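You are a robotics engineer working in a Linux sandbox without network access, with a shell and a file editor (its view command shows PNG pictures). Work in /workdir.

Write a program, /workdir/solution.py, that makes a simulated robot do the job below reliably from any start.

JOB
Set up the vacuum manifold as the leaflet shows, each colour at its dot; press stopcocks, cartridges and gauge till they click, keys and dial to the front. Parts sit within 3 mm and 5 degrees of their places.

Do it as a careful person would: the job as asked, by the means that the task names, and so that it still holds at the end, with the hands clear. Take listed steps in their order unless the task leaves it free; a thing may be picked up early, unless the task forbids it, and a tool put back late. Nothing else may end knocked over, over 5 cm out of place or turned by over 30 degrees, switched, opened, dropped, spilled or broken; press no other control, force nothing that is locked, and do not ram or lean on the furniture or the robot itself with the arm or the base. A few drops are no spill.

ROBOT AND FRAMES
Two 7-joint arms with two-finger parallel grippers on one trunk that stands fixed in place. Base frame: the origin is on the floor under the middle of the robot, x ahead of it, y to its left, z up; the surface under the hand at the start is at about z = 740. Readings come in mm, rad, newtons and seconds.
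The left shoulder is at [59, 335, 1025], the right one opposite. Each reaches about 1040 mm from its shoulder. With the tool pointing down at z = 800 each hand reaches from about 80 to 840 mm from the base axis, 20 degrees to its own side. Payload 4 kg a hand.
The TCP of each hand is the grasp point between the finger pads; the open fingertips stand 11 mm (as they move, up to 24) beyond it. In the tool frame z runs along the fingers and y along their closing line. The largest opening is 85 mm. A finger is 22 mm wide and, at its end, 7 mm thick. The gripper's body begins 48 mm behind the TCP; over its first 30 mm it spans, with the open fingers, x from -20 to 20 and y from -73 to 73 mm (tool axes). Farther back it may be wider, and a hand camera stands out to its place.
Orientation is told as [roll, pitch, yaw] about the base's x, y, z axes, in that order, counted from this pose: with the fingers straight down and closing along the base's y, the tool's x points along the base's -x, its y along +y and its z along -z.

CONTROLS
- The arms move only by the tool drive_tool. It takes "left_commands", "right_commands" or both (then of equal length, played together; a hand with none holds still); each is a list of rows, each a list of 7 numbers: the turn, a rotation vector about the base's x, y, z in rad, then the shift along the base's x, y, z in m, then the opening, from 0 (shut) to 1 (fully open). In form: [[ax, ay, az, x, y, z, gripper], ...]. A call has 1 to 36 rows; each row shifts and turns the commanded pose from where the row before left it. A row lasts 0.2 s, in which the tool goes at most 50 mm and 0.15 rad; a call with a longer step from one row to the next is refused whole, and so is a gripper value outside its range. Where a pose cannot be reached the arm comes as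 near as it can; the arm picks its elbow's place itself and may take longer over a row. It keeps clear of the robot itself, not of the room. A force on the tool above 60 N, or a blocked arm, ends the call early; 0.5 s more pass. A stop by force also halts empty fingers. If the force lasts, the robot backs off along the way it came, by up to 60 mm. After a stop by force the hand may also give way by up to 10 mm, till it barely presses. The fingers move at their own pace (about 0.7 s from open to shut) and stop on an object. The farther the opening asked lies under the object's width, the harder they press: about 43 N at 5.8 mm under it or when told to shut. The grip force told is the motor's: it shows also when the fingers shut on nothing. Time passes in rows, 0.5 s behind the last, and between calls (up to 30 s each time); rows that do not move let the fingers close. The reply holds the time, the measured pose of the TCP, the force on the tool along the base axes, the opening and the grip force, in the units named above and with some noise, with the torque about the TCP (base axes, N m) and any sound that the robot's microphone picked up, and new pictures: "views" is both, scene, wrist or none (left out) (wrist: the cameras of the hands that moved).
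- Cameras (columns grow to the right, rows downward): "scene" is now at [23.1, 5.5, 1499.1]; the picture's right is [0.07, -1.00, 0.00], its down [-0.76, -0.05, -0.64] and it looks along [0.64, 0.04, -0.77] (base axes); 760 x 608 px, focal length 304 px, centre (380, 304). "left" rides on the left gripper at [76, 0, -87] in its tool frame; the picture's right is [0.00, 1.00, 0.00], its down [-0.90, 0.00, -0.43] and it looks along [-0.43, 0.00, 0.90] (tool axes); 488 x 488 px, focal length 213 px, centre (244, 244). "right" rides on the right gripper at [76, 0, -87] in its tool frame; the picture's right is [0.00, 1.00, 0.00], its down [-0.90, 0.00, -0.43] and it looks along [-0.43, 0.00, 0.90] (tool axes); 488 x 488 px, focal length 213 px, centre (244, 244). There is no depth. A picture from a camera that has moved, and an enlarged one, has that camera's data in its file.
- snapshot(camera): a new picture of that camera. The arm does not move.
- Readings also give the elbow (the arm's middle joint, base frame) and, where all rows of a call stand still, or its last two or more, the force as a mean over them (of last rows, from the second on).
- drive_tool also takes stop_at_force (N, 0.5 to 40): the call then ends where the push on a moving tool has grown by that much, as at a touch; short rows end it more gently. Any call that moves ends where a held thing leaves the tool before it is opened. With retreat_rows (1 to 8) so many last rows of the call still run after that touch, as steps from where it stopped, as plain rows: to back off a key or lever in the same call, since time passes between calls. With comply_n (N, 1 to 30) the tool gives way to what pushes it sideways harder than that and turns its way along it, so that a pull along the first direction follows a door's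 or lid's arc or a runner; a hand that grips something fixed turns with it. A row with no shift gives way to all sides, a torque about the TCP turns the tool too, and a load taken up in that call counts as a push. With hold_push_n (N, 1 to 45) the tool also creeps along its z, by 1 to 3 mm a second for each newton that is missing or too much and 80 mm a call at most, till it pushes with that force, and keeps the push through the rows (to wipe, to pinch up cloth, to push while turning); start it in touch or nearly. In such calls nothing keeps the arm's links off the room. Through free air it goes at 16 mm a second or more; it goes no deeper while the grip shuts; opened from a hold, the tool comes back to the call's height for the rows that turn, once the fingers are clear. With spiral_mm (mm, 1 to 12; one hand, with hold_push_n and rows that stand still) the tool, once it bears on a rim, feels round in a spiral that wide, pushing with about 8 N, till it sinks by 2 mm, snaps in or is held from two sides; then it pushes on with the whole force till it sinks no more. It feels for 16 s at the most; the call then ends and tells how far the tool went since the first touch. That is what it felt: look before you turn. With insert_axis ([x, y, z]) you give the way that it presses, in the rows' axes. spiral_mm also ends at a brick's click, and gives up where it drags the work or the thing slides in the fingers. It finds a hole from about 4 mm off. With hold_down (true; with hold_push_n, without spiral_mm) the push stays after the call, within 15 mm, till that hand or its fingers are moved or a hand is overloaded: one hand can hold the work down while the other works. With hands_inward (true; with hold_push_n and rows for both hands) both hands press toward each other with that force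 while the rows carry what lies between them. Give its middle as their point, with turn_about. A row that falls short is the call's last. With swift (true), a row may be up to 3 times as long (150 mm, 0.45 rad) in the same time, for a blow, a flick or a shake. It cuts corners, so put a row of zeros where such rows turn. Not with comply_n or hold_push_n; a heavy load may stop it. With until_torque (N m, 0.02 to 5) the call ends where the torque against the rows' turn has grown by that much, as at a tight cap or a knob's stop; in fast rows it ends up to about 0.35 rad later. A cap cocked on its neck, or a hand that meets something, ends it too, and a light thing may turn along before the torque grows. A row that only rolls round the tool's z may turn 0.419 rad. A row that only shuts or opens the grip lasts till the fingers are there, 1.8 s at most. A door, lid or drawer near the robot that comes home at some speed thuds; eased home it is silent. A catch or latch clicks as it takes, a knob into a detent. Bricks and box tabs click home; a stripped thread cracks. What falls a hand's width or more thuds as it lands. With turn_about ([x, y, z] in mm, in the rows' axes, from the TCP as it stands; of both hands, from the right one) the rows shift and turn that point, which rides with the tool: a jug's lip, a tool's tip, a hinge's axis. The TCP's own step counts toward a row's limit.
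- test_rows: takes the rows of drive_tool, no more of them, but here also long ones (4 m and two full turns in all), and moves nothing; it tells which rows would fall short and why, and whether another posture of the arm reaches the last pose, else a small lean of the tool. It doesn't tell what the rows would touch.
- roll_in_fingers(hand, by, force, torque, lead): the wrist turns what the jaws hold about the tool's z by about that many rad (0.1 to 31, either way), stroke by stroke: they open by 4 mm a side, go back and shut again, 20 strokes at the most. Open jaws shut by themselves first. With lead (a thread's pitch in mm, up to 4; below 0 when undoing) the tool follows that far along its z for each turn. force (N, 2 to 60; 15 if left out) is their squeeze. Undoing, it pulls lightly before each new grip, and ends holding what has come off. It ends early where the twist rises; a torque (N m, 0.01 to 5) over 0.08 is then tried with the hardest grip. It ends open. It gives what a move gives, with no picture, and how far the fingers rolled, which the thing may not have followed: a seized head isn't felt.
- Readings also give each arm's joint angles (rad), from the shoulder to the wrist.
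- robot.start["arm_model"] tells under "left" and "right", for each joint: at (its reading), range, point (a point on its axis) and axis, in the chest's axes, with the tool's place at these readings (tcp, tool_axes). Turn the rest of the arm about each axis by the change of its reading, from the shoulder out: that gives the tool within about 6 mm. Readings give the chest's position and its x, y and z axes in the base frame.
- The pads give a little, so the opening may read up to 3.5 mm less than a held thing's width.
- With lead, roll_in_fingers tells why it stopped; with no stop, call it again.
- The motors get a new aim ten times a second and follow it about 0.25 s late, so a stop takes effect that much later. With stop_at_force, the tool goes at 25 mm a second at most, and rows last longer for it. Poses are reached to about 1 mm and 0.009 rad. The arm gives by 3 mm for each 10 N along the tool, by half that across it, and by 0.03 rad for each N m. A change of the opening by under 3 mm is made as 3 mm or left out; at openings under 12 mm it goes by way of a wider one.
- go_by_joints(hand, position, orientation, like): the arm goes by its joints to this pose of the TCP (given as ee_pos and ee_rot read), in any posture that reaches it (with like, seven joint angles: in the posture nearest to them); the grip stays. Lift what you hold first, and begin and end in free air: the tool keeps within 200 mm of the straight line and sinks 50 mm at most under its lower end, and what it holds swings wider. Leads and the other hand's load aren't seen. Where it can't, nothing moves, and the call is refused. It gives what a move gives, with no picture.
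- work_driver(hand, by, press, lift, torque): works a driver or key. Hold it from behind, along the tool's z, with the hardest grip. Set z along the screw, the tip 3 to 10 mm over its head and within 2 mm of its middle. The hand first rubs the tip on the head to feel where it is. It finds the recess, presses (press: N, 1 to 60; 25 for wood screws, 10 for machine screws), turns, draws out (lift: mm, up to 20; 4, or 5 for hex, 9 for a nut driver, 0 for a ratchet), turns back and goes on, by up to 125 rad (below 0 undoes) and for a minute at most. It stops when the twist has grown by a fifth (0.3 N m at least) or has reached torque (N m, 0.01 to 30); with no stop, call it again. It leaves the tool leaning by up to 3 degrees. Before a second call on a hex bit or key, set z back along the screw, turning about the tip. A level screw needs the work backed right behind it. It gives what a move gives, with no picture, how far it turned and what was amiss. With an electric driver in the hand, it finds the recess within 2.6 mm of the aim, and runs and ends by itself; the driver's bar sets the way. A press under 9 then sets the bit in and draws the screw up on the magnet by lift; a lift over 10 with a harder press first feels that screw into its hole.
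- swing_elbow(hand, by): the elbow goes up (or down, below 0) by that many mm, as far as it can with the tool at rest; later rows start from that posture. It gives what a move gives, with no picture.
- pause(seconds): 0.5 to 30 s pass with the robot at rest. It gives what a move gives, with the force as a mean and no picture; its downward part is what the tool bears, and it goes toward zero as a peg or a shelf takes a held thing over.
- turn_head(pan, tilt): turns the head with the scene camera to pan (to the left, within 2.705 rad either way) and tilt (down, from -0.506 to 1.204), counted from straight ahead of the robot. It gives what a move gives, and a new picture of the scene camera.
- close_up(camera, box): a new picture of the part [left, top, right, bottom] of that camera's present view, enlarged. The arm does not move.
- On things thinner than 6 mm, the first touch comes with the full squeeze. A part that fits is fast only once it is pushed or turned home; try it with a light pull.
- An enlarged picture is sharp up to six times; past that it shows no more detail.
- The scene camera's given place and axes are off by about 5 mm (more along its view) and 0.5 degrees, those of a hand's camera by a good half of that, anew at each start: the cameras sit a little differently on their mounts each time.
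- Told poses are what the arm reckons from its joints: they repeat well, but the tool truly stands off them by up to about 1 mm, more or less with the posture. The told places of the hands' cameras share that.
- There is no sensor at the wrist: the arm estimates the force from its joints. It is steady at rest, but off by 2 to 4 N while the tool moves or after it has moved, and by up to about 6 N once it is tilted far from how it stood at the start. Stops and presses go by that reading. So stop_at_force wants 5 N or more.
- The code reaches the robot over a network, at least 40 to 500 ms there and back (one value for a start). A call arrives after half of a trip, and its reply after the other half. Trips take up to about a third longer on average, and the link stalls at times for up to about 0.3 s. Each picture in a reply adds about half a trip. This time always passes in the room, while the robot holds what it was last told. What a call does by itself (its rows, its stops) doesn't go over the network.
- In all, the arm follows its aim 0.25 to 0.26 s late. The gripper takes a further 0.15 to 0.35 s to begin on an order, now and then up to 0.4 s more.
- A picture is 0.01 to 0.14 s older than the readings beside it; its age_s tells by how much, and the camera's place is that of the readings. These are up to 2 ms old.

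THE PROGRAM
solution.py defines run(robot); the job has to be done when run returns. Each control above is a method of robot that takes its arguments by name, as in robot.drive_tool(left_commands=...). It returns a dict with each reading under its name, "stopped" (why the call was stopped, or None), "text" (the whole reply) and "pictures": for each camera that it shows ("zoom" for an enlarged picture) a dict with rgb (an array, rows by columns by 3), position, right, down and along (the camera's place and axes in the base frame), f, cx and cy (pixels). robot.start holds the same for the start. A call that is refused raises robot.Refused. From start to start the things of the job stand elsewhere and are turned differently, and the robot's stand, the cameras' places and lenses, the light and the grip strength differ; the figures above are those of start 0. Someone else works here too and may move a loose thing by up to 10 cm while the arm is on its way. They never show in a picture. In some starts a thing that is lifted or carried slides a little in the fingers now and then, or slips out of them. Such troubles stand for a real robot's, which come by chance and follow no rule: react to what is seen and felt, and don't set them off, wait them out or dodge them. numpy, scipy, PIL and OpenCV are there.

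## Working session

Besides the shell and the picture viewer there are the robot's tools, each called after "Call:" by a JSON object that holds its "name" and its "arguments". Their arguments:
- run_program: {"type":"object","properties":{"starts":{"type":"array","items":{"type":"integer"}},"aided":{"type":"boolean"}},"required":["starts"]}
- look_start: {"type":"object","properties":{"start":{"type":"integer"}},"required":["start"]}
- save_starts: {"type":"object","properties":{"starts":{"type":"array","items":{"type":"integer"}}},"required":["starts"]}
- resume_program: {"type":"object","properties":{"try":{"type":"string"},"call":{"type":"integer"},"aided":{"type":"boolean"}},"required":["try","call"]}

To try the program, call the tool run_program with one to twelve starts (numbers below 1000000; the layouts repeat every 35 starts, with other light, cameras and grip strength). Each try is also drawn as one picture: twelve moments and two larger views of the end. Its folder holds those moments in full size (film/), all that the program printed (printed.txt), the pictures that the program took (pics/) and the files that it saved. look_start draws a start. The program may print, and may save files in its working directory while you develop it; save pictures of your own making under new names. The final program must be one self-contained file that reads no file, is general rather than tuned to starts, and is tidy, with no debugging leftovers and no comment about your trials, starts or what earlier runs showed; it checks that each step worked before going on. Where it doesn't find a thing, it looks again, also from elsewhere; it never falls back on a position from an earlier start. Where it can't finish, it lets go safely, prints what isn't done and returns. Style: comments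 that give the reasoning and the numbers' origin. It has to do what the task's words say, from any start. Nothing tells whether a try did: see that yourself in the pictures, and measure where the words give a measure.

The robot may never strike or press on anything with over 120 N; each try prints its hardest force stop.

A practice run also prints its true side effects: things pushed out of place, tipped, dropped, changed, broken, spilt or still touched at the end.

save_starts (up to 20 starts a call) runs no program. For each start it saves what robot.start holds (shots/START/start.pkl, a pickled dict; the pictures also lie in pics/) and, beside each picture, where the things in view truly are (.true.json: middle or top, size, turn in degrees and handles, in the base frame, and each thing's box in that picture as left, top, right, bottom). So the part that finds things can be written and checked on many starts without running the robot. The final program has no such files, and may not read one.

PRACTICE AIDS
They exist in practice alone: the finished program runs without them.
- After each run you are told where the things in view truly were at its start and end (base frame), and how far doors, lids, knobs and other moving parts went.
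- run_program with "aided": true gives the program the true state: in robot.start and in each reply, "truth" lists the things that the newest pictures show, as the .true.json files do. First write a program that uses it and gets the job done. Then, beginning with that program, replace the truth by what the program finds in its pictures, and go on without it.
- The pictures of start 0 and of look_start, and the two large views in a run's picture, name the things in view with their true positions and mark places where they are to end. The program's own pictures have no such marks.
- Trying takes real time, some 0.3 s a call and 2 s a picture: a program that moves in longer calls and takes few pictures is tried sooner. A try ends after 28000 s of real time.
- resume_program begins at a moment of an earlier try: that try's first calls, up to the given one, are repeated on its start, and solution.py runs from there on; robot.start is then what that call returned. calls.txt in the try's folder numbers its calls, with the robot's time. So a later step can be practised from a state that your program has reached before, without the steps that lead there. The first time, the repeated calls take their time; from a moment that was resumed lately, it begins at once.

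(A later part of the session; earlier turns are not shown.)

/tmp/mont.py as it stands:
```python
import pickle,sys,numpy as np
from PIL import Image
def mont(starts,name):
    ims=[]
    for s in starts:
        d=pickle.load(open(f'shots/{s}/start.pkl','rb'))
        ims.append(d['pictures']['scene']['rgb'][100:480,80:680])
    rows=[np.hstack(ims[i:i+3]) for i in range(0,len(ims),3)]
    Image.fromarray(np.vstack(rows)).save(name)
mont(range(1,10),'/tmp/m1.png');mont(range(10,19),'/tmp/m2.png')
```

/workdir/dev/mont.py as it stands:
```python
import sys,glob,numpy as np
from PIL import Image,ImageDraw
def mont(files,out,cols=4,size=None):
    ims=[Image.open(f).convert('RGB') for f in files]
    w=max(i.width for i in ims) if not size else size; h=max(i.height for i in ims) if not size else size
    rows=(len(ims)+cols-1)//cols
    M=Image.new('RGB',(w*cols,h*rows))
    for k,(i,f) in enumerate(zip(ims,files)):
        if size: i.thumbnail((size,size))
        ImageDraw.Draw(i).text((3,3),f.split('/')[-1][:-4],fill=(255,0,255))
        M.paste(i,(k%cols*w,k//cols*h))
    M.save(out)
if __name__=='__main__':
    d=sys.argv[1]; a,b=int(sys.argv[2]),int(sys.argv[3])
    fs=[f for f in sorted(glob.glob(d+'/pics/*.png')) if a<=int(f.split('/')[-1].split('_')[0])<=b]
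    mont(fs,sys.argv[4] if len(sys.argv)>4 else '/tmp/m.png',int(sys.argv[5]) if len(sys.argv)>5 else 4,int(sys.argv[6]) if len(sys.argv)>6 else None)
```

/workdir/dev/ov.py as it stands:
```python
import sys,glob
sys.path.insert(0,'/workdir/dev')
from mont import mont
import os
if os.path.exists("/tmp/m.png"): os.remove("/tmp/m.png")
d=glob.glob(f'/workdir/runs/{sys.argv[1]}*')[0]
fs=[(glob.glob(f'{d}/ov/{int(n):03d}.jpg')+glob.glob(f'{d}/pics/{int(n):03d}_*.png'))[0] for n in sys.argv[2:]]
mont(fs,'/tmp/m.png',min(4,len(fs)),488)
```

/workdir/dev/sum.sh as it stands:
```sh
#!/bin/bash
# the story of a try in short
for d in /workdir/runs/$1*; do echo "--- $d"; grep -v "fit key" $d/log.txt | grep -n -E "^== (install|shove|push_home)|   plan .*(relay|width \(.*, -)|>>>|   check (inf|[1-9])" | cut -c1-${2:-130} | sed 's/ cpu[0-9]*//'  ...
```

```bash
cd /workdir && cat src/d_plan.py; dev/sum.sh 044_start43; dev/sum.sh 044_start7; dev/sum.sh 044_start49
```

```text
# ------------------------------------------------------------------ planning

DOWN = spin(np.pi, Y)                       # the tool with its fingers down, closing along y
UPPER_ARM, FOREARM, WRIST_TO_TCP = 421, 314, 310        # from the robot's arm model
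LENS = (76.3, 0, -86.7)                     # the hand's camera in the tool's frame


def wrist_of(tools):
    return origin(tools) - WRIST_TO_TCP * tools[..., :3, 2]


def posture(shoulder, tools):
    """For an arm with its elbow up: the wrist as seen from the shoulder, and the last three
    joints' roll (0 with the hand bent downward), bend and twist (0 with the camera outward)."""
    wrist = wrist_of(tools) - shoulder
    stretch, way = norm(wrist)[..., None], unit(wrist)
    cosine = np.clip((FOREARM ** 2 + stretch ** 2 - UPPER_ARM ** 2) / (2 * FOREARM * stretch), -1, 1)
    forearm = way * cosine - unit(Z - way * way[..., 2:]) * np.sqrt(1 - cosine ** 2)
    x, y, z = (dot(forearm, tools[..., :3, i]) for i in range(3))
    aside, fingers = unit(np.cross(Z, way)), tools[..., :3, 2]
    roll = np.arctan2(dot(fingers, aside), dot(fingers, np.cross(aside, forearm)))
    return wrist, roll, np.arccos(np.clip(z, -1, 1)), np.arctan2(y, x)


def strain(shoulder, tools):
    """A cost that is 0 in easy postures and infinite past the limits of fine control: an arm
    all but straight, a wrist over the shoulder, near the trunk or about to flip over, a joint at
    its end."""
    wrist, roll, bend, twist = posture(shoulder, tools)
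    excess = np.maximum(0, [(value - easy) / (limit - easy) for value, easy, limit in (
        (norm(wrist), 640, 715), (norm(wrist[..., :2]), 400, 320), (wrist[..., 0], 280, 180),
        (abs(roll), 1.1, 1.5), (bend, 0.7, 0.45), (bend, 1.6, 1.9), (abs(twist), rad(90), rad(145)),
        (tilt(tools @ DOWN), 0, rad(61)))])
    return np.where(excess.max(0) > 1, np.inf, 2 * (excess ** 2).sum(0))


def between(shoulder, start, end):
    """Poses on a way that swings the wrist round the shoulder, and that turns the last joint
    the way it can go, which need not be the shorter one."""
    ends = np.array([start, end])
    wrist, _, _, twist = posture(shoulder, ends)
    bearing = np.arctan2(wrist[:, 1], wrist[:, 0])
    local = spin(-bearing) @ attitude(ends)
    lean = unit(np.cross(-Z, local[:, :3, 2])) * tilt(local @ DOWN)[:, None]
    yaw = heading(pose(turn=-lean) @ local)
    values = np.c_[bearing, norm(wrist[:, :2]), origin(ends)[:, 2], twist + wrapped(yaw - twist), lean]
    count = 2 + int(max(norm(origin(end) - origin(start)) / 35, abs(np.diff(values[:, 3]))[0] / 0.1,
                        norm(rotvec(inv(start) @ end)) / 0.1))
    bearing, radius, height, yaw, *lean = np.linspace(*values, count).T
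    turns = spin(bearing) @ pose(turn=np.transpose(lean)) @ spin(yaw) @ spin(np.pi, X)
    spots = (shoulder + radius[:, None] * spin(bearing)[:, :3, 0] + WRIST_TO_TCP * turns[:, :3, 2])
    return pose(np.c_[spots[:, :2], height]) @ turns


def pinches(width, bearings, leans, depth):
    """Tool poses that pinch the z axis, with the fingertips' lowest corner at height 0.
    A leaning pad is set so that the axis enters it within `depth` of that height."""
    side = np.where(leans < 0, -1.0, 1.0)[:, None]
    aside = np.minimum(11 * np.cos(leans), depth / np.maximum(np.tan(abs(leans)), 1e-6))[:, None]
    corner = -11 * side * X + finger_reach(width) * Z
    tools = pose(side * aside * X) @ spin(leans, Y) @ DOWN @ pose(-corner)
    return (spin(bearings)[:, None] @ tools).reshape(-1, 4, 4)


ACROSS, ALONG, ANY_WAY = rad([0, 180]), rad([90, 270]), circle(24)
LEANS = rad(np.arange(-52.5, 53, 7.5))
# `spot` is where the fingertips end, in the part's frame: as deep as leaves them clear of its
# seat. `widths` are the opening when holding and when coming or going. In a grip that is not
# `firm` the part swings when it is pushed.
Grip = namedtuple('Grip', 'spot widths bearings cost leans depth firm', defaults=(0, LEANS, 2, True))
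GRIPS = {
    'vial': [Grip((0, 0, 28), (18, 26), ANY_WAY), Grip((0, 0, 38), (18, 26), ANY_WAY, 1)],
    'chamber': [Grip((x, 0, 45), (58, 66), ACROSS, abs(x) / 15) for x in (0, -20, 20, -40, 40)],
    'plate': [Grip((x, 0, 6.8), (58, 66), ACROSS, abs(x) / 15) for x in (0, -20, 20, -40, 40)] + [
        Grip((STATION['blue'], 0, 18.8), (13, 21), ANY_WAY, 4)],
    # The key is too narrow to bear a pad. The fingers go beside it, and open only so far as
    # the next station leaves room; else they take the collar above it.
    'stopcock': [Grip((0, 0, 12), (13.6, 18.5), ALONG),
                 Grip((0, 0, 25.8), (13.6, 21), ANY_WAY, 1, depth=0.5, firm=False)],
    'gauge': [Grip((0, 0, 32), (16, 24), ACROSS), Grip((0, 0, 33), (44, 52), ALONG, 2)],
    # From a lean of 30 degrees on, the pads pass under the flange and hold the barrel along
    # 20 mm; else they meet the flange alone.
    'cartridge': [Grip((0, 0, 15), (15, 27), ANY_WAY, 0, LEANS[abs(LEANS) > rad(29)], 5.5),
                  Grip((0, 0, 22), (15, 27), ANY_WAY, 0.5, LEANS[abs(LEANS) > rad(44)], 5.5),
                  Grip((0, 0, 45), (20.8, 28), ANY_WAY, firm=False)]}
# Tool poses in a part's frame, with the grip and the cost of each.
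Options = namedtuple('Options', 'tools grips costs')


def spread(grips):
    """All the tool poses that these grips allow."""
    groups = [pose(g.spot) @ pinches(g.widths[0], g.bearings, g.leans, g.depth) for g in grips]
    grips = [grip for grip, group in zip(grips, groups) for _ in group]
    return Options(np.concatenate(groups), grips, np.array([grip.cost for grip in grips], float))


def poor_sight(kind, tools):
    """A cost on grasps in which the camera doesn't see the part's foot, or a stopcock's key."""
    _, behind, above = unit(carry(tools, [LENS])[:, 0]).T
    # The gauge's case hides its foot up to 35 degrees off its axis. The collar hides a third of
    # the key from 25 degrees behind it, and all of it from 45.
    need = {'gauge': 38, 'plate': 0, 'chamber': 0}.get(kind, 25)
    return (np.clip((rad(need) - np.arccos(above)) / rad(12), 0, 1.5)
            + np.clip((np.arcsin(behind) - rad(25)) / rad(6), 0, 4) * (kind == 'stopcock'))


@lru_cache
def upright_grasps(kind):
    tools, grips, costs = spread(GRIPS[kind])
    return Options(tools, grips, costs + poor_sight(kind, tools))


def for_pushing(options):
    """The options with a cost on weak grips that outweighs a stopover."""
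    return options._replace(costs=options.costs + [11 * (not grip.firm) for grip in options.grips])


def pokes(thing):
    """Ways to press on a part's top: flat with shut fingers, or else with the edge of the
    fingertips, held 6 mm apart so that they bear on the rim and not in the bore."""
    top = (0, 0, thing.height)
    return spread([Grip(top, (0, 0), ANY_WAY, 0, rad([0]), 1),
                   Grip(top, (6, 6), ANY_WAY, 2, rad([-30, -15, 15, 30]), 0)])


def level_frame(kind, at):
    """A fallen part's frame turned so that x runs to its top and y is level; for the gauge, as
    level as a pair of its sides can be."""
    roll = np.arctan2(-at[2, 1], -at[2, 0])
    return spin(np.round(roll / rad(90)) * rad(90) if kind == 'gauge' else roll) @ spin(rad(-90), Y)


def lying_grips(length, radius, corners, middles, widths):
    """Grips in a level frame; the fingertips end 2 mm over what the part lies on, or else 3.5.
    A hand can't lean by more than 60 degrees, so one that is to stand a part up slants by about
    45 and holds it with a corner of the pads. Upright fingers can only move it to a better place:
    by its sides or, next to a wall, by its two ends."""
    slants = rad([-52.5, -45, -37.5, 37.5, 45, 52.5])
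    ways = ([(x, 0, widths, ACROSS, slants, i / 2) for i, x in enumerate(corners)]
            + [(x, 0, own or widths, ACROSS, rad([0]), i) for i, (x, own) in enumerate(middles)]
            + [(length / 2, y, (length, length + 8), ALONG, rad([0]), 2 + abs(y) / 7) for y in (0, -7, 7)])
    return [Grip((x, y, gap - radius), widths, bearings, cost + gap - 2, leans, 0.01, False)
            for x, y, widths, bearings, leans, cost in ways for gap in (2, 3.5)]


BY_TIP = (-4.5, (5.8, 14))
LYING = {'vial': lying_grips(52, 9, (40, 46), ((26, None), (5, None), (47, None)), (18, 26)),
         'stopcock': lying_grips(31.9, 6.8, (28.5, 30, 31.5), ((17, None), (37, None), BY_TIP), (13.6, 21)),
         'cartridge': lying_grips(62, 9, (36, 26), ((30, None), (8, None), (62, (20.8, 28))), (15, 27)),
         'gauge': lying_grips(65.6, 8, (43.6,), ((43.6, None),), (44, 52)),
         'gauge on its rim': lying_grips(65.6, 12, (43.6,), ((43.6, None),), (16, 24))}


def grasps(thing, at):
    """The ways to take a part that stands or lies at this pose."""
    if tilt(at) < rad(30) or not thing.small:
        return upright_grasps(thing.kind)
    frame = level_frame(thing.kind, at)
    on_rim = thing.kind == 'gauge' and abs(frame[1, 1]) > 0.5
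    tools, grips, costs = spread(LYING['gauge on its rim' if on_rim else thing.kind])
    tools = frame @ tools
    if thing.kind == 'stopcock':        # the fingers have to come down past the key
        key = (thing.shape[-2:].skin(2) - np.arange(0, 30, 2)[:, None, None] * at[2, :3]).reshape(-1, 3)
        for i, (tool, grip) in enumerate(zip(tools, grips)):
            if union(map(fingers_shape, grip.widths)).moved(tool).distance(key).min() < 0.8:
                costs[i] = np.inf
    return Options(tools, grips, costs + poor_sight(thing.kind, tools))


@lru_cache
def hand_skin(*widths):
    """Points on the fingers and on the rest of the hand, at all these openings."""
    return (np.vstack([fingers_shape(width).skin(4) for width in widths]),
            wrist_shape(max(widths)).skin(13))


class Heights:
    """Maps of how high things stand, each grown sideways by a margin. A hand that is above them
    can also come and go straight down and up."""

    MARGINS = (2, 4, 8, 15, 25)
    CORNER, SIZE = np.array([100, -700]), np.array([1100, 1600])

    def __init__(self, shape, leaflet, table):
        # Till the leaflet has been seen, the hands keep to the near half of the table.
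        fence = leaflet.at if leaflet.seen else pose((*table.mean(0), TABLE_Z), rad(-90) * Z)
        self.to_leaflet, self.side = inv(fence), table[0, 1]
        self.maps = {m: np.full(self.SIZE[::-1], TABLE_Z, np.float32) for m in self.MARGINS}
        # A solid whose top slopes is drawn in terraces: each reaches out to the next corners down.
        terraces = []
        for corners in shape.corners():
            tops = np.unique(corners[:, 2].round())[::-1]
            for top, below in zip(tops, tops[1:] if len(tops) > 1 else tops):
                terraces.append((min(top + 0.5, corners[:, 2].max()), corners[corners[:, 2] > below - 0.6]))
        for top, corners in sorted(terraces, key=lambda terrace: terrace[0]):
            hull = cv2.convexHull(np.rint((corners[:, :2] - self.CORNER) * 16).astype(np.int32))
            for margin, heights in self.maps.items():
                cv2.fillConvexPoly(heights, hull, top, shift=4)
                cv2.polylines(heights, [hull], True, top, 2 * margin - 1, shift=4)

    def ground(self, points, margin=2):
        cell = np.clip(np.rint(points[..., :2] - self.CORNER), 0, self.SIZE - 1).astype(int)
        return self.maps[margin][cell[..., 1], cell[..., 0]]

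    def lift(self, points, margin):
        """How far these points have to rise to be above everything."""
        # The leaflet's slope is carried on sideways, 80 mm farther back, to fence off the wall
        # and what stands along it.
        x, y, _ = np.moveaxis(carry(self.to_leaflet, points), -1, 0)
        slope = TABLE_Z + (y + margin + 5 - 80 * (abs(x) > 216 + margin)) / np.tan(LEAFLET_LEAN)
        return (np.maximum(self.ground(points, margin), slope) - points[..., 2]).max(-1)

    def crowding(self, tool, widths):
        """A cost for how close the hand comes to other things while it shuts or opens."""
        fingers, wrist = (carry(tool, skin) for skin in hand_skin(*widths))
        # A second wall stands just past the table's right edge. And on its way the hand can't climb
        # over something as tall as the other arm, so it needs more room beside that.
        if wrist[:, 1].min() < self.side or self.lift(wrist, 25) > 150:
            return np.inf
        for near, far, cost in zip(self.MARGINS, self.MARGINS[1:], (np.inf, 3, 1.2, 0.4)):
            if self.lift(fingers, near) > -1.2 or self.lift(wrist, far) > -5:
                return cost
        return 0


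Plan = namedtuple('Plan', 'cost hand grasp grip goal')


def best_plan(hand, heights, start, goals, options, penalty=0):
    """The cheapest grasp and goal to take a part from `start` (None if it is in the hand).
    Crowding is slow to work out, so it is added in the order of the other costs."""
    tools, grips, costs = options
    total = costs + strain(hand.shoulder, goals[:, None] @ tools) + np.reshape(penalty, (-1, 1))
    if start is not None:
        total += strain(hand.shoulder, start @ tools)
    best, known = Plan(np.inf, hand, None, None, None), {}
    for g, t in zip(*np.unravel_index(np.argsort(total, axis=None), total.shape)):
        cost = total[g, t]
        if cost >= best.cost:
            break
        for at in (start, goals[g]):
            if at is not None and cost < best.cost:
                tool = at @ tools[t]
                key = (tool.round(2) + 0.0).tobytes(), grips[t].widths
                if key not in known:
                    known[key] = heights.crowding(tool, grips[t].widths)
                cost += known[key]
        if cost < best.cost:
            best = Plan(cost, hand, tools[t], grips[t], g)
    return best
--- /workdir/runs/044_start43
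 1 439:== install plate
 1 459:   plan left cost 3.0 width (58, 66) spot (0, 0, 6.8) lean 0 relay [565. 593. 740.] tilt 0
 1 525:== install red stopcock
 1 594:== push_home red stopcock
 1 811:== install blue stopcock
 1 814:   plan right cost 8.8 width (13.6, 21) spot (0, 0, 25.8) lean 0 relay [407. -22. 748.] tilt 0
 1 825:   plan right cost 7.7 width (13.6, 21) spot (0, 0, 25.8) lean 8 relay [407. -22. 748.] tilt 0
 1 845:   plan right cost 6.1 width (13.6, 21) spot (0, 0, 25.8) lean 8 relay [407. -22. 748.] tilt 0
 1 1052:== install black cartridge
 2 1068:   plan right cost 10.2 width (20.8, 28) spot (0, 0, 45) lean 0 relay [ 558. -101.  748.] tilt 0
 2 1125:   plan right cost 10.2 width (20.8, 28) spot (0, 0, 45) lean 0 relay [556. -96. 748.] tilt 0
 1 1247:== install blue cartridge
 4 1297:>>> the blue cartridge does not go to its place held like this
 1 1376:>>> moved: blue cartridge
 2 1430:   plan left cost 13.6 width (15, 27) spot (30, 0, -7) lean 90 relay [664. 492. 750.] tilt 90
 1 1458:   plan left cost 10.5 width (15, 27) spot (30, 0, -7) lean 90 relay [664. 492. 750.] tilt 90
 2 1470:   plan left cost 15.0 width (15, 27) spot (36, 0, -7) lean 38 relay [530.  24. 748.] tilt 0
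 1 1493:   plan left cost 9.7 width (15, 27) spot (36, 0, -7) lean 37 relay [530.  24. 748.] tilt 0
 1 1759:== install red cartridge
 1 1833:>>> the manifold is set up
--- /workdir/runs/044_start7
 1 399:== install chamber
 1 466:>>> the chamber does not meet the rim of its place
 1 496:>>> the chamber does not go in
 1 498:   plan left cost 3.0 width (58, 66) spot (0, 0, 45) lean 0 relay [549. 240. 740.] tilt 0
 1 520:>>> moved: chamber
 1 763:== install yellow stopcock
 2 766:   plan right cost 7.0 width (13.6, 21) spot (0, 0, 25.8) lean 0 relay [ 584. -149.  748.] tilt 0
 1 785:   plan right cost 6.0 width (13.6, 21) spot (0, 0, 25.8) lean 0 relay [ 584. -149.  748.] tilt 0
 1 969:== install blue stopcock
 2 972:   plan right cost 8.2 width (13.6, 21) spot (0, 0, 25.8) lean 0 relay [ 543. -268.  748.] tilt 0
 1 991:   plan right cost 6.0 width (13.6, 21) spot (0, 0, 25.8) lean 0 relay [ 569. -188.  748.] tilt 0
 1 1155:== install black cartridge
 1 1238:== push_home black cartridge
 1 1276:== install blue cartridge
 1 1335:>>> the blue cartridge does not go in
 1 1541:== install red cartridge
 1 1621:== push_home red cartridge
 1 1668:>>> the manifold is set up
--- /workdir/runs/044_start49
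 1 770:== install blue stopcock
 2 773:   plan right cost 8.2 width (13.6, 21) spot (0, 0, 25.8) lean 0 relay [408. -20. 748.] tilt 0
 1 803:   plan right cost 6.0 width (13.6, 21) spot (0, 0, 25.8) lean 0 relay [408. -20. 748.] tilt 0
 1 1004:== install black cartridge
 2 1017:   plan right cost 11.1 width (20.8, 28) spot (0, 0, 45) lean 0 relay [ 600. -128.  748.] tilt 0
 1 1147:== install blue cartridge
 1 1220:== push_home blue cartridge
 1 1251:== install green cartridge
 1 1334:== push_home green cartridge
 1 1367:== install yellow cartridge
 2 1420:>>> the yellow cartridge does not go in
 1 1455:   plan left cost 7.1 width (15, 27) spot (0, 0, 15) lean 30 relay [ 602. -126.  748.] tilt 0
 1 1562:== push_home yellow cartridge
 1 1593:== install red cartridge
 1 1678:>>> the manifold is set up
```

```bash
cd /workdir && sed -n 1247,1380p runs/044_start43/log.txt | grep -v search | cut -c1-175 | head -120
```

```text
== install blue cartridge cpu117
== pick blue cartridge cpu117
== plan blue cartridge cpu117
   plan right cost 2.3 width (15, 27) spot (0, 0, 15) lean 30 direct
594 t1103 l drive 16 [-36.8 407.9  46.8] at [379.5, 560.5, 999.8] F [0.3, 2.8, -0.8] w 26.7 0.0 q [-0.326, 0.251, 0.382, 1.738, -0.103, 1.168, 0.126]
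595 t1105 r drive 6 [ 30.6  28.8 -17.8] at [450.6, -300.4, 981.8] F [1.1, -0.7, -2.1] w 28.8 0.2
596 t1107 r drive 4 [ 28.6  37.5 -17.8] at [479.7, -262.9, 964.3] F [0.1, -0.6, -1.9] w 28.5 0.1
597 t1108 r drive 5 [ 30.2  59.2 -22.3] at [509.1, -203.3, 941.3] F [1.2, -0.9, -2.6] w 28.5 0.1
598 t1110 r drive 6 [ 23.   87.8 -26.7] at [531.5, -115.7, 913.9] F [0.9, -0.1, -2.4] w 28.8 0.0
599 t1113 r drive 8 [ -2.3 139.9 -35.6] at [529.9, 23.4, 877.7] F [0.3, -0.5, -2.2] w 28.8 0.1
600 t1114 r drive 2 [-0.  0.  0.] at [529.8, 23.6, 878.3] F [0.2, -0.4, -2.0] w 28.8 0.1
601 snapshot {'camera': 'right'}
   fit blue cartridge q0.81 d [-1.1  1.6  0. ] [0. 0. 0.] at [529.   25.3 748.5] 103.8 | err [ 1.   1.3 -0.4] yaw 0 tilt 0/0
== plan blue cartridge cpu117
   plan right cost 2.3 width (15, 27) spot (0, 0, 15) lean 30 direct
602 t1116 r drive 5 [-11.3   8.  -29.1] at [519.2, 31.7, 849.3] F [0.7, -1.5, -2.4] w 28.5 0.1
603 close_up {'camera': 'right', 'box': [162, 141, 324, 303]}
   fit blue cartridge q0.63 d [-0.2 -0.6  1. ] [ 0.   0.  -0.4] at [528.8  24.7 749.5] 103.4 | err [0.8 0.7 0.5] yaw 0 tilt 0/0
   fit blue cartridge q0.63 d [-0.2  1.4  1. ] [0.  0.  0.8] at [528.7  24.7 749.5] 104.6 | err [0.7 0.7 0.6] yaw 0 tilt 0/0
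604 t1118 r drive 1 [-1.  -0.9 -0.1] at [517.2, 30.7, 849.2] F [0.6, -1.1, -1.1] w 28.5 0.0
605 t1118 r drive 1 [1.  0.1 0. ] at [518.5, 30.7, 849.1] F [0.4, -1.2, -1.3] w 28.5 0.1
606 t1122 r drive 12 [  0.    0.  -58.9] at [518.9, 30.7, 790.7] F [1.2, -1.1, -2.0] w 28.5 0.0
607 t1122 r drive 1 [-0.7  0.1 -0.5] at [518.1, 30.7, 789.8] F [0.8, -1.1, -2.8] w 28.5 0.1
608 t1124 r drive 1 [0. 0. 0.] at [518.1, 30.7, 789.8] F [0.8, -1.0, -2.7] w 15.6 43.0
609 close_up {'camera': 'right', 'box': [166, 229, 328, 391]}
   fit blue cartridge q0.56 d [-0.1  1.   2.9] [ 0.  0. -0.] at [528.5  25.5 751.4] 104.7 | err [0.5 1.5 2.4] yaw 0 tilt 0/0
610 t1126 r drive 3 [ 0.  0. 12.] at [518.0, 30.6, 802.0] F [1.5, -1.7, -2.6] w 15.6 42.9
== plan blue cartridge cpu118
   plan right cost 1.4 width (15, 27) spot (0, 0, 15) lean 30 direct
== approach right cpu118
611 t1129 r drive 12 [-29.4  40.   33.3] at [488.7, 70.2, 835.5] F [0.5, 0.2, -2.0] w 15.6 42.9
612 t1132 r drive 10 [-21.9  45.9  57.2] at [466.6, 116.2, 892.0] F [1.0, -0.5, -2.7] w 15.6 42.9
613 t1134 r drive 9 [-9.4 49.  34.9] at [457.5, 165.3, 927.8] F [2.5, 0.3, -2.6] w 15.6 42.6
614 t1136 r drive 6 [ 0.8 15.7 30.1] at [458.4, 181.4, 957.3] F [0.8, 0.5, -0.7] w 15.6 42.7
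615 close_up {'camera': 'right', 'box': [128, 168, 349, 389]}
   fit plate q0.87 d [-4.4  0.2  0. ] [0.  0.  0.1] at [459.1 191.1 819. ] 168.4 | err [-3.9 -0.9  0.1] yaw -1 tilt 0/0
== feel right cpu118
   rim [453.7 181.4 911.3]
616 t1138 r drive 1 [-4.7 -0.   0. ] at [452.6, 181.4, 957.0] F [0.1, 0.6, -0.4] w 15.6 42.2
617 t1139 r drive 1 [ 1.1 -0.   0.3] at [454.3, 181.4, 957.5] F [0.6, 0.4, -0.5] w 15.6 42.4
618 t1143 r drive 20 [  0.    0.  -58.2] at [454.4, 181.0, 911.2] F [0.1, -0.9, -1.2] w 15.6 42.6 q [0.651, 0.979, -0.049, 0.852, -0.485, 1.421, -1.304] stopped in row 19 (rig
   rim [454.8 186.8 911.2]
619 t1144 r drive 2 [0. 0. 4.] at [454.1, 180.8, 915.3] F [-0.1, -1.2, -1.3] w 15.6 42.7
620 close_up {'camera': 'right', 'box': [145, 201, 333, 389]}
   fit plate q0.91 d [0.1 0.7 0.5] [ 0.   0.  -0.1] at [459.2 191.9 819.5] 168.4 | err [-3.8 -0.1  0.5] yaw -1 tilt 0/0
   fit blue cartridge q0.27 d [0.1 0.2 1.2] [-0. -0. -0.] at [444.9 188.2 875.3] -86.6 | err [-3.1  1.2  0.4] yaw 0 tilt 0/0
   fit blue cartridge q0.53 d [ 7.8 -7.   6.5] [-0. -0. -0.] at [452.7 180.9 880.6] -86.6 | err [ 4.7 -6.1  5.6] yaw 0 tilt 0/0
   fit blue cartridge q0.58 d [ 7.6 -7.1  4.5] [-4.2 -4.7 -0. ] at [452.5 180.8 878.6] -86.8 | err [ 2.  -3.9  3.4] yaw 0 tilt 6/0
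== approach right cpu119
>>> the blue cartridge does not go to its place held like this
== plan blue cartridge cpu119
== approach right cpu119
>>> the blue cartridge does not go to its place held like this
== plan blue cartridge cpu119
== approach right cpu119
>>> the blue cartridge does not go to its place held like this
== plan blue cartridge cpu119
== approach right cpu119
>>> the blue cartridge does not go to its place held like this
== approach right cpu119
621 t1150 r drive 19 [ -44.3 -239.4 -103.4] at [410.3, -58.8, 812.4] F [1.0, -0.1, -2.3] w 15.6 43.3 q [0.412, 0.853, -0.093, 1.468, -0.225, 1.204, -0.552]
622 t1152 r drive 9 [-44.6 -98.5 -15.7] at [366.0, -156.7, 796.2] F [1.3, -0.3, -1.9] w 15.6 43.3
623 close_up {'camera': 'right', 'box': [128, 173, 344, 389]}
   rim [ 365.2 -157.   781.2]
624 t1156 r drive 13 [  0.   0. -27.] at [365.6, -156.9, 781.6] F [0.2, -0.8, -0.5] w 15.6 42.4 q [0.302, 0.846, -0.11, 1.679, -0.096, 1.121, -0.276] stopped in row 9 (right h
625 t1157 r drive 1 [0. 0. 0.] at [365.6, -156.9, 781.5] F [0.0, -0.7, -0.9] w 27.6 0.0
626 t1159 r drive 6 [ 0.   0.  61.7] at [365.8, -156.9, 843.9] F [0.2, 0.3, -0.8] w 27.6 0.1
== survey cpu119
627 t1161 r drive 7 [  45.3 -120.7  111.5] at [410.3, -278.3, 954.5] F [0.2, 0.1, -3.5] w 27.6 0.0
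628 t1162 r drive 4 [  8.9 -52.4  44.6] at [419.9, -330.5, 999.0] F [0.5, -0.4, -2.1] w 27.6 0.1
629 close_up {'camera': 'scene', 'box': [95, 170, 285, 322]}
630 close_up {'camera': 'scene', 'box': [285, 170, 475, 322]}
631 close_up {'camera': 'scene', 'box': [475, 170, 665, 322]}
632 close_up {'camera': 'scene', 'box': [95, 322, 285, 474]}
633 close_up {'camera': 'scene', 'box': [285, 322, 475, 474]}
634 close_up {'camera': 'scene', 'box': [475, 322, 665, 474]}
== find_fallen blue cartridge cpu120
635 t1169 r drive 8 [-24.   97.5 -95.5] at [395.5, -232.6, 904.2] F [1.9, 0.8, -1.5] w 27.6 0.0
636 t1171 r drive 7 [-38.8  72.1 -79.5] at [357.3, -159.0, 826.7] F [0.8, 0.1, 4.9] w 28.5 0.8
637 close_up {'camera': 'right', 'box': [144, 154, 306, 316]}
   fit blue cartridge q0.41 d [ 8.7 -2.3  4.6] [-1.  -5.8  0.3] at [ 351.8 -157.2  737.6] -168.3 | err [-5.3  1.3 -2.6] yaw 0 tilt 6/4
   fit blue cartridge q0.49 d [ 1.7 -0.8  4. ] [0.  1.4 0.3] at [ 353.5 -158.   741.5] -168.0 | err [-2.9  0.5  1.5] yaw 0 tilt 5/4
   fit blue cartridge q0.49 d [ 0.3 -0.1  0.6] [-0.1  0.3  0.5] at [ 353.9 -158.1  742.2] -167.6 | err [-2.4  0.5  2.1] yaw 0 tilt 4/4
   fit blue cartridge q0.10 d [ 4.9 -7.9 13. ] [ -3.8 -18.2 -10.3] at [ 374.8 -160.8  756. ] 179.5 | err [-9.   3.1 -8.8] yaw 0 tilt 78/4
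   fit blue cartridge q0.26 d [ 0.6 -2.3  5.5] [-1.4 -4.1 -2.3] at [ 375.4 -163.1  761.5] -173.2 | err [-8.5  2.1 -5.6] yaw 0 tilt 83/4
   fit blue cartridge q0.27 d [ 1.2 -0.8  2. ] [-0.4 -0.5 -0.5] at [ 376.6 -163.9  763.4] -170.6 | err [-7.3  1.6 -3.9] yaw 0 tilt 83/4
   fit blue cartridge q0.22 d [ 1.8 -5.7  5.8] [-1.4 -3.9 -8. ] at [ 381.1 -167.8  756.2] -24.0 | err [ -2.1   0.3 -17.1] yaw 0 tilt 94/4
   fit blue cartridge q0.26 d [ 1.5 -1.   4.4] [-1.1 -2.9 -0.6] at [ 382.6 -168.8  760.5] -22.9 | err [ -0.4  -0.3 -14.4] yaw 0 tilt 97/4
   fit blue cartridge q0.28 d [ 0.1 -0.1  0.7] [-0.4 -0.7 -0.1] at [ 382.7 -168.9  761.3] -23.4 | err [ -0.2  -0.5 -14.1] yaw 0 tilt 98/4
   fit blue cartridge q0.21 d [ 3.6 -0.1 -7.2] [ 3.6 12.5  2.3] at [ 385.8 -169.9  772.8] -23.8 | err [ 3.9 -1.9 -7.3] yaw 0 tilt 107/4
   fit blue cartridge q0.25 d [-1.4  0.1 -2.9] [-0.5  1.5 -0.9] at [ 384.5 -169.8  769.9] -28.4 | err [ 2.5 -1.4 -9.6] yaw 0 tilt 106/4
   fit blue cartridge q0.25 d [-0.7  0.1 -0.8] [-0.3 -0.  -0.4] at [ 383.7 -169.7  769.1] -29.6 | err [  1.8  -1.2 -10.4] yaw 0 tilt 106/4
   fit blue cartridge q0.25 d [ 1.4 -2.9  2.2] [ 2.9 -4.7  0.1] at [ 329.6 -154.9  804.3] -11.3 | err [-21.9   4.7   2.4] yaw 0 tilt 174/4
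   fit blue cartridge q0.25 d [ 2.3 -1.   2.6] [0.6 0.6 0.1] at [ 331.9 -155.9  806.9] -11.3 | err [-19.9   4.    5. ] yaw 0 tilt 175/4
   fit blue cartridge q0.27 d [0.7 0.1 0.7] [-0.4  0.5  0.3] at [ 332.6 -155.8  807.6] -11.0 | err [-19.4   3.9   5.7] yaw 0 tilt 175/4
638 t1175 r drive 10 [49.8 48.  21.6] at [407.3, -112.7, 845.9] F [2.4, 0.7, -1.5] w 27.6 0.0
639 t1176 r drive 2 [  0.    0.  -24.3] at [406.4, -112.7, 821.6] F [0.9, -0.2, -1.2] w 27.6 0.1
640 close_up {'camera': 'right', 'box': [207, 122, 369, 284]}
   fit blue cartridge q0.19 d [-1.9 -0.5 -1.2] [-0.3  1.1 -6.8] at [ 325.3 -163.5  731.8] -96.8 | err [10.9 -0.3 13.8] yaw 0 tilt 1/87
   fit blue cartridge q0.22 d [-0.7  0.1 -1.1] [ 0.5 -0.1  0.1] at [ 324.5 -163.3  730.7] -96.8 | err [10.1 -0.5 12.7] yaw 0 tilt 1/87
   fit blue cartridge q0.24 d [-0.6 -0.2 -0.4] [-0.2  0.3  0.1] at [ 323.9 -163.5  730.3] -96.7 | err [ 9.7 -0.5 12.3] yaw 0 tilt 1/87
   fit blue cartridge q0.17 d [ 0.9 -4.5 -2.6] [-2.2  5.7 -3.8] at [ 352.7 -165.4  740.3] 179.6 | err [12.6 -0.   9.4] yaw 0 tilt 54/87
   fit blue cartridge q0.22 d [ 3.1 -1.7  3.2] [-0.3 -2.4 -1.4] at [ 355.9 -167.1  743.5] 178.6 | err [15.1 -1.  11.5] yaw 0 tilt 57/87
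   fit blue cartridge q0.23 d [ 0.  -1.3  0.5] [-0.4 -0.9 -1.8] at [ 355.9 -168.5  744. ] 177.4 | err [14.9 -1.5 11.5] yaw 0 tilt 58/87
   fit blue cartridge q0.36 d [0.9 3.8 0.4] [4.5 2.6 9.3] at [ 350.4 -164.4  780.4] 6.1 | err [ 7.8  0.6 17.4] yaw 0 tilt 117/87
   fit blue cartridge q0.45 d [ 0.6 -0.   0.5] [ 4.7 -0.2  2.1] at [ 350.9 -164.5  780.9] 16.8 | err [ 8.3  0.7 17.9] yaw 0 tilt 117/87
   fit blue cartridge q0.33 d [-0.  -0.5 -0.5] [-1.2 -0.  -1.6] at [ 350.9 -165.   780.4] 13.0 | err [ 8.4  0.6 17.3] yaw 0 tilt 117/87
== pick blue cartridge cpu124
== plan blue cartridge cpu124
   plan left cost 3.1 width (15, 27) spot (0, 0, 15) lean 30 direct
641 t1181 r drive 11 [  22.6 -111.1   89.2] at [429.8, -224.2, 910.9] F [0.6, -0.5, -2.6] w 27.6 0.0
642 t1182 r drive 5 [ -1.3 -60.2  49.6] at [427.8, -284.1, 960.5] F [1.3, 0.5, -2.5] w 27.6 0.1
643 t1184 r drive 4 [ -7.7 -46.1  39.6] at [420.2, -330.5, 1000.6] F [0.3, -0.4, -2.9] w 27.6 0.0
644 t1185 r drive 2 [-0.  0.  0.] at [420.1, -330.0, 1000.2] F [0.3, -0.2, -3.2] w 27.6 0.1
645 t1191 l drive 25 [ -76.6 -718.2 -126.7] at [302.4, -157.8, 873.7] F [0.5, 0.8, 1.1] w 26.7 0.0 q [0.787, 0.728, -0.054, 1.524, -0.597, 0.981, -1.208]
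646 snapshot {'camera': 'left'}
   fit blue cartridge q0.19 d [-3.1 -1.2  0. ] [ 0.   0.  -0.1] at [ 350.1 -159.1  742.1] -167.7 | err [35.1  3.9 24.2] yaw 0 tilt 0/87
>>> moved: blue cartridge
== survey cpu124
647 t1197 l drive 25 [ 77.6 717.8 126.3] at [379.9, 559.6, 999.8] F [2.5, 2.8, 1.0] w 26.7 0.1 q [-0.344, 0.255, 0.358, 1.73, -0.096, 1.178, 0.115]
```

```bash
cd /workdir && grep -n "mount" runs/044_start43/log.txt; grep -h "mount" runs/04[34]_start*/log.txt | awk 'NR%3!=1' | head -40; python3 dev/ov.py 044_start43 603 609 615 620
```

```text
80:   mount [-4.06 -4.76  4.38] [-0.11 -0.02  0.45]
81:   mount [ 2.15 -4.44 -5.4 ] [-0.12 -0.31  0.62]
82:   mount [4.49 2.19 2.5 ] [ 0.39 -0.53  1.42]
   mount [ 0.72 -0.62 -3.64] [-0.05 -0.22  0.11]
   mount [-0.04  1.84  2.96] [ 0.1  -0.43  0.25]
   mount [ 1.21 -0.26  0.82] [ 0.05 -0.44  0.48]
   mount [1.53 0.79 4.8 ] [ 0.09 -0.13  0.18]
   mount [1.55 1.31 1.65] [-0.35  0.11 -0.05]
   mount [-0.38  2.18  0.01] [0.42 0.32 0.28]
   mount [ 2.58  4.37 -4.16] [ 0.03 -0.16 -0.51]
   mount [-0.6  -0.88  0.96] [ 0.14  0.25 -0.41]
   mount [-2.68  2.59 -6.51] [ 0.1   0.29 -0.31]
   mount [ 0.35 -3.04 -4.19] [-0.11  0.15 -0.23]
   mount [-0.81 -1.25 -1.12] [-0.21 -0.32 -0.09]
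   mount [-0.49  0.77  7.73] [0.06 0.14 0.26]
   mount [ 1.49 -4.4  -0.05] [-0.51 -0.62  0.1 ]
   mount [ 1.54  0.25 -5.55] [-0.18  0.11 -0.05]
   mount [1.97 0.38 2.23] [-0.32  0.2  -0.12]
   mount [-1.56 -0.13 -4.49] [ 0.06 -0.38  0.04]
   mount [ 2.   -1.59 -5.49] [-0.04  0.1   0.08]
   mount [ 0.75 -0.1  -0.9 ] [ 0.09  0.07 -0.18]
   mount [-2.06 -0.32  0.98] [-0.14 -0.05 -0.05]
   mount [ 1.   -3.2  -5.22] [0.25 0.04 0.48]
   mount [-3.23 -0.65  1.63] [ 0.2   0.09 -0.63]
   mount [-4.27 -2.71 -0.27] [ 0.13  0.13 -0.36]
   mount [ 1.15 -2.07  0.58] [-0.05  0.12  0.21]
   mount [-1.33 -0.09 -1.38] [-0.08 -0.21  0.26]
   mount [ 2.15 -4.44 -5.4 ] [-0.12 -0.31  0.62]
   mount [4.49 2.19 2.5 ] [ 0.39 -0.53  1.42]
   mount [-2.2  -0.67  5.92] [-0.19  0.14  0.07]
   mount [-2.23  1.98  6.37] [0.21 0.28 0.07]
   mount [-0.61 -1.97 -1.92] [-0.16 -0.28  0.54]
   mount [ 2.34  5.15 -0.11] [ 0.02 -0.07  0.71]
   mount [ 1.5  -0.49 -2.2 ] [-0.44 -0.27 -0.43]
   mount [ 5.15  0.52 -3.17] [-0.16 -0.59 -0.12]
   mount [-0.67  3.74  3.73] [ 0.1  -0.08  0.56]
   mount [-1.83 -0.03  0.95] [ 0.34  0.22 -0.12]
```

View /tmp/m.png

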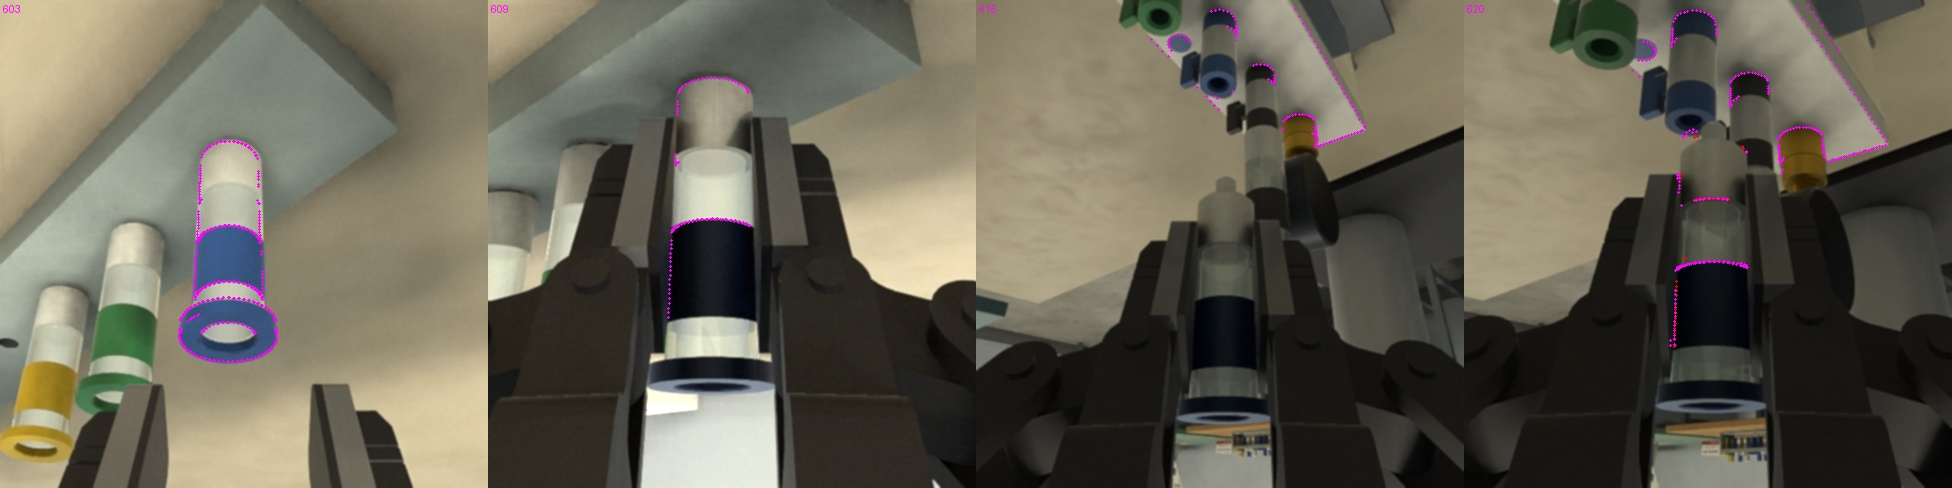

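```bash
cd /workdir && sed -n 14,83p runs/044_start43/log.txt | grep -v drive | cut -c1-175; grep -h -A200 "== calibrate" runs/044_start43/log.txt | grep "close_up.*\(left\|right\)" | head -6
```

```text
12 close_up {'camera': 'scene', 'box': [475, 170, 665, 322]}
13 close_up {'camera': 'scene', 'box': [95, 322, 285, 474]}
14 close_up {'camera': 'scene', 'box': [285, 322, 475, 474]}
15 close_up {'camera': 'scene', 'box': [475, 322, 665, 474]}
   search base 27710 0.75 [459.5 187.  740. ]
   fit base q0.95 d [-0.1 -0.   0. ] [ 0.   0.  -0.6] at [459.4 187.  740. ] 168.9 | err [-4.4 -5.1  0.6] yaw -0 tilt 0/0
   search plate 27710 0.74 [685.5 593.  740. ]
   fit plate q0.97 d [-1.3  0.6  0.5] [ 0.  0. -1.] at [684.2 593.6 740.5] 123.5 | err [-2.8 -4.4  0.6] yaw 0 tilt 0/0
   search leaflet 44631 0.65 [826.5 261.  740. ]
   fit leaflet q0.93 d [ 1.4 -1.5  0.2] [0.  0.  0.1] at [827.9 259.5 740.2] -89.9 
   search rack 23219 0.78 [ 427.5 -127.   740. ]
   fit rack q0.70 d [-5.3 -0.5  0. ] [0.  0.  2.7] at [ 422.2 -127.5  740. ] -79.8 
   fit rack q0.80 d [-0.1 -0.7  0. ] [0. 0. 0.] at [ 422.  -126.6  740. ] -79.8 
   search rack 22800 0.83 [544.5 -66.  740. ]
   fit rack q0.53 d [1.4 0.6 0. ] [ 0.   0.  -0.3] at [545.9 -65.4 740. ] 104.7 
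   fit rack q0.85 d [-0.   0.1  0. ] [ 0.   0.  -0.1] at [545.8 -65.3 740. ] 104.6 
   search chamber 22429 0.86 [437.5 459.  740. ]
   fit chamber q0.64 d [-1.2 -0.5  0.3] [0.  0.  2.3] at [436.3 458.5 740.3] -51.7 | err [-4.7 -5.5  0.3] yaw 1 tilt 0/0
   search red vial 88898 0.78 [728.5 107.  740. ]
   fit red vial q0.93 d [-0.4  0.3  0. ] [0. 0. 0.] at [728.1 107.3 740. ] 0.0 | err [-1.9 -6.7  0. ] yaw 0 tilt 0/0
   search yellow vial 88846 0.78 [699.5 146.  740. ]
   fit yellow vial q0.96 d [ 0.  -0.7 -0. ] [0.  0.  0.7] at [699.5 145.3 740. ] 0.7 | err [-2.5 -6.7 -0. ] yaw 0 tilt 0/0
   search green vial 88801 0.87 [689.5 284.  740. ]
   fit green vial q0.89 d [-0.   0.2  0. ] [ 0.  0. -0.] at [689.5 284.2 740. ] -0.0 | err [-2.5 -5.8  0. ] yaw 0 tilt 0/0
   search blue vial 88757 0.73 [674.5  10.  740. ]
   fit blue vial q0.93 d [-0.5  0.3 -0. ] [0. 0. 0.] at [674.   10.3 740. ] 0.0 | err [-3.  -7.7 -0. ] yaw 0 tilt 0/0
   search black vial 88711 0.76 [710.5 -42.  740. ]
   fit black vial q0.94 d [ 0.   0.5 -0. ] [0. 0. 0.] at [710.5 -41.5 740. ] 0.0 | err [-2.5 -7.5 -0. ] yaw 0 tilt 0/0
18 close_up {'camera': 'left', 'box': [157, 62, 396, 301]}
20 close_up {'camera': 'left', 'box': [114, 46, 359, 291]}
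22 close_up {'camera': 'left', 'box': [144, 82, 386, 324]}
26 close_up {'camera': 'right', 'box': [51, 55, 303, 307]}
29 close_up {'camera': 'right', 'box': [59, 54, 319, 314]}
31 t85 r swing 1 [0 0 0] at [413.4, 140.4, 899.7] F [0.7, -0.4, -2.7] w 85.2 0.0
33 close_up {'camera': 'right', 'box': [138, 82, 363, 307]}
   search base 777 0.78 [459.4 187.  740. ]
   fit base q0.97 d [-0.3 -0.2  0.5] [-0.1 -0.2  0. ] at [459.2 186.8 740.5] 168.9 | err [-4.7 -5.2  1. ] yaw -0 tilt 0/0
   search base 777 0.54 [465.4 197.  740. ]
   fit base q0.86 d [-0.2  1.  -2.8] [-0.1 -0.1  0.4] at [465.3 198.  737.2] 169.2 | err [ 1.4  5.9 -2.3] yaw 0 tilt 0/0
   search base 777 0.50 [459.4 196.  740. ]
   fit base q0.92 d [-0.8 -0.4 -1.8] [-0.1 -0.1  0.4] at [458.6 195.6 738.2] 169.3 | err [-5.3  3.5 -1.3] yaw 0 tilt 0/0
   search base 777 0.70 [459.4 189.  740. ]
   fit base q0.89 d [-0.  -0.3 -2.3] [-0.  -0.5  0.5] at [459.4 188.7 737.7] 169.3 | err [-4.6 -3.4 -1.9] yaw 0 tilt 1/0
   search base 777 0.64 [462.4 197.  740. ]
   fit base q0.93 d [-0.4 -3.   2.6] [-0.3 -0.4  0.7] at [462.  193.9 742.6] 169.5 | err [-1.9  1.9  3.1] yaw 1 tilt 0/0
   search base 777 0.50 [460.4 195.  740. ]
   fit base q0.90 d [ 0.6 -0.1  3.4] [ 0.  -0.4 -0.6] at [461.  194.9 743.4] 169.8 | err [-3.   2.7  3.9] yaw 1 tilt 0/0
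   search base 777 0.71 [460.4 193.  740. ]
   fit base q0.98 d [-1.7 -0.6  2.7] [ 0.   0.1 -0.5] at [458.7 192.4 742.7] 169.9 | err [-5.1  0.1  3.3] yaw 1 tilt 0/0
   fit base q0.80 d [4.6 5.6 0. ] [ 0.   0.  -0.3] at [464.  192.6 740. ] 168.5 | err [0.2 0.6 0.5] yaw -0 tilt 0/0
   mount [-4.06 -4.76  4.38] [-0.11 -0.02  0.45]
   mount [ 2.15 -4.44 -5.4 ] [-0.12 -0.31  0.62]
   mount [4.49 2.19 2.5 ] [ 0.39 -0.53  1.42]
== survey cpu22
18 close_up {'camera': 'left', 'box': [157, 62, 396, 301]}
20 close_up {'camera': 'left', 'box': [114, 46, 359, 291]}
22 close_up {'camera': 'left', 'box': [144, 82, 386, 324]}
26 close_up {'camera': 'right', 'box': [51, 55, 303, 307]}
29 close_up {'camera': 'right', 'box': [59, 54, 319, 314]}
33 close_up {'camera': 'right', 'box': [138, 82, 363, 307]}
```

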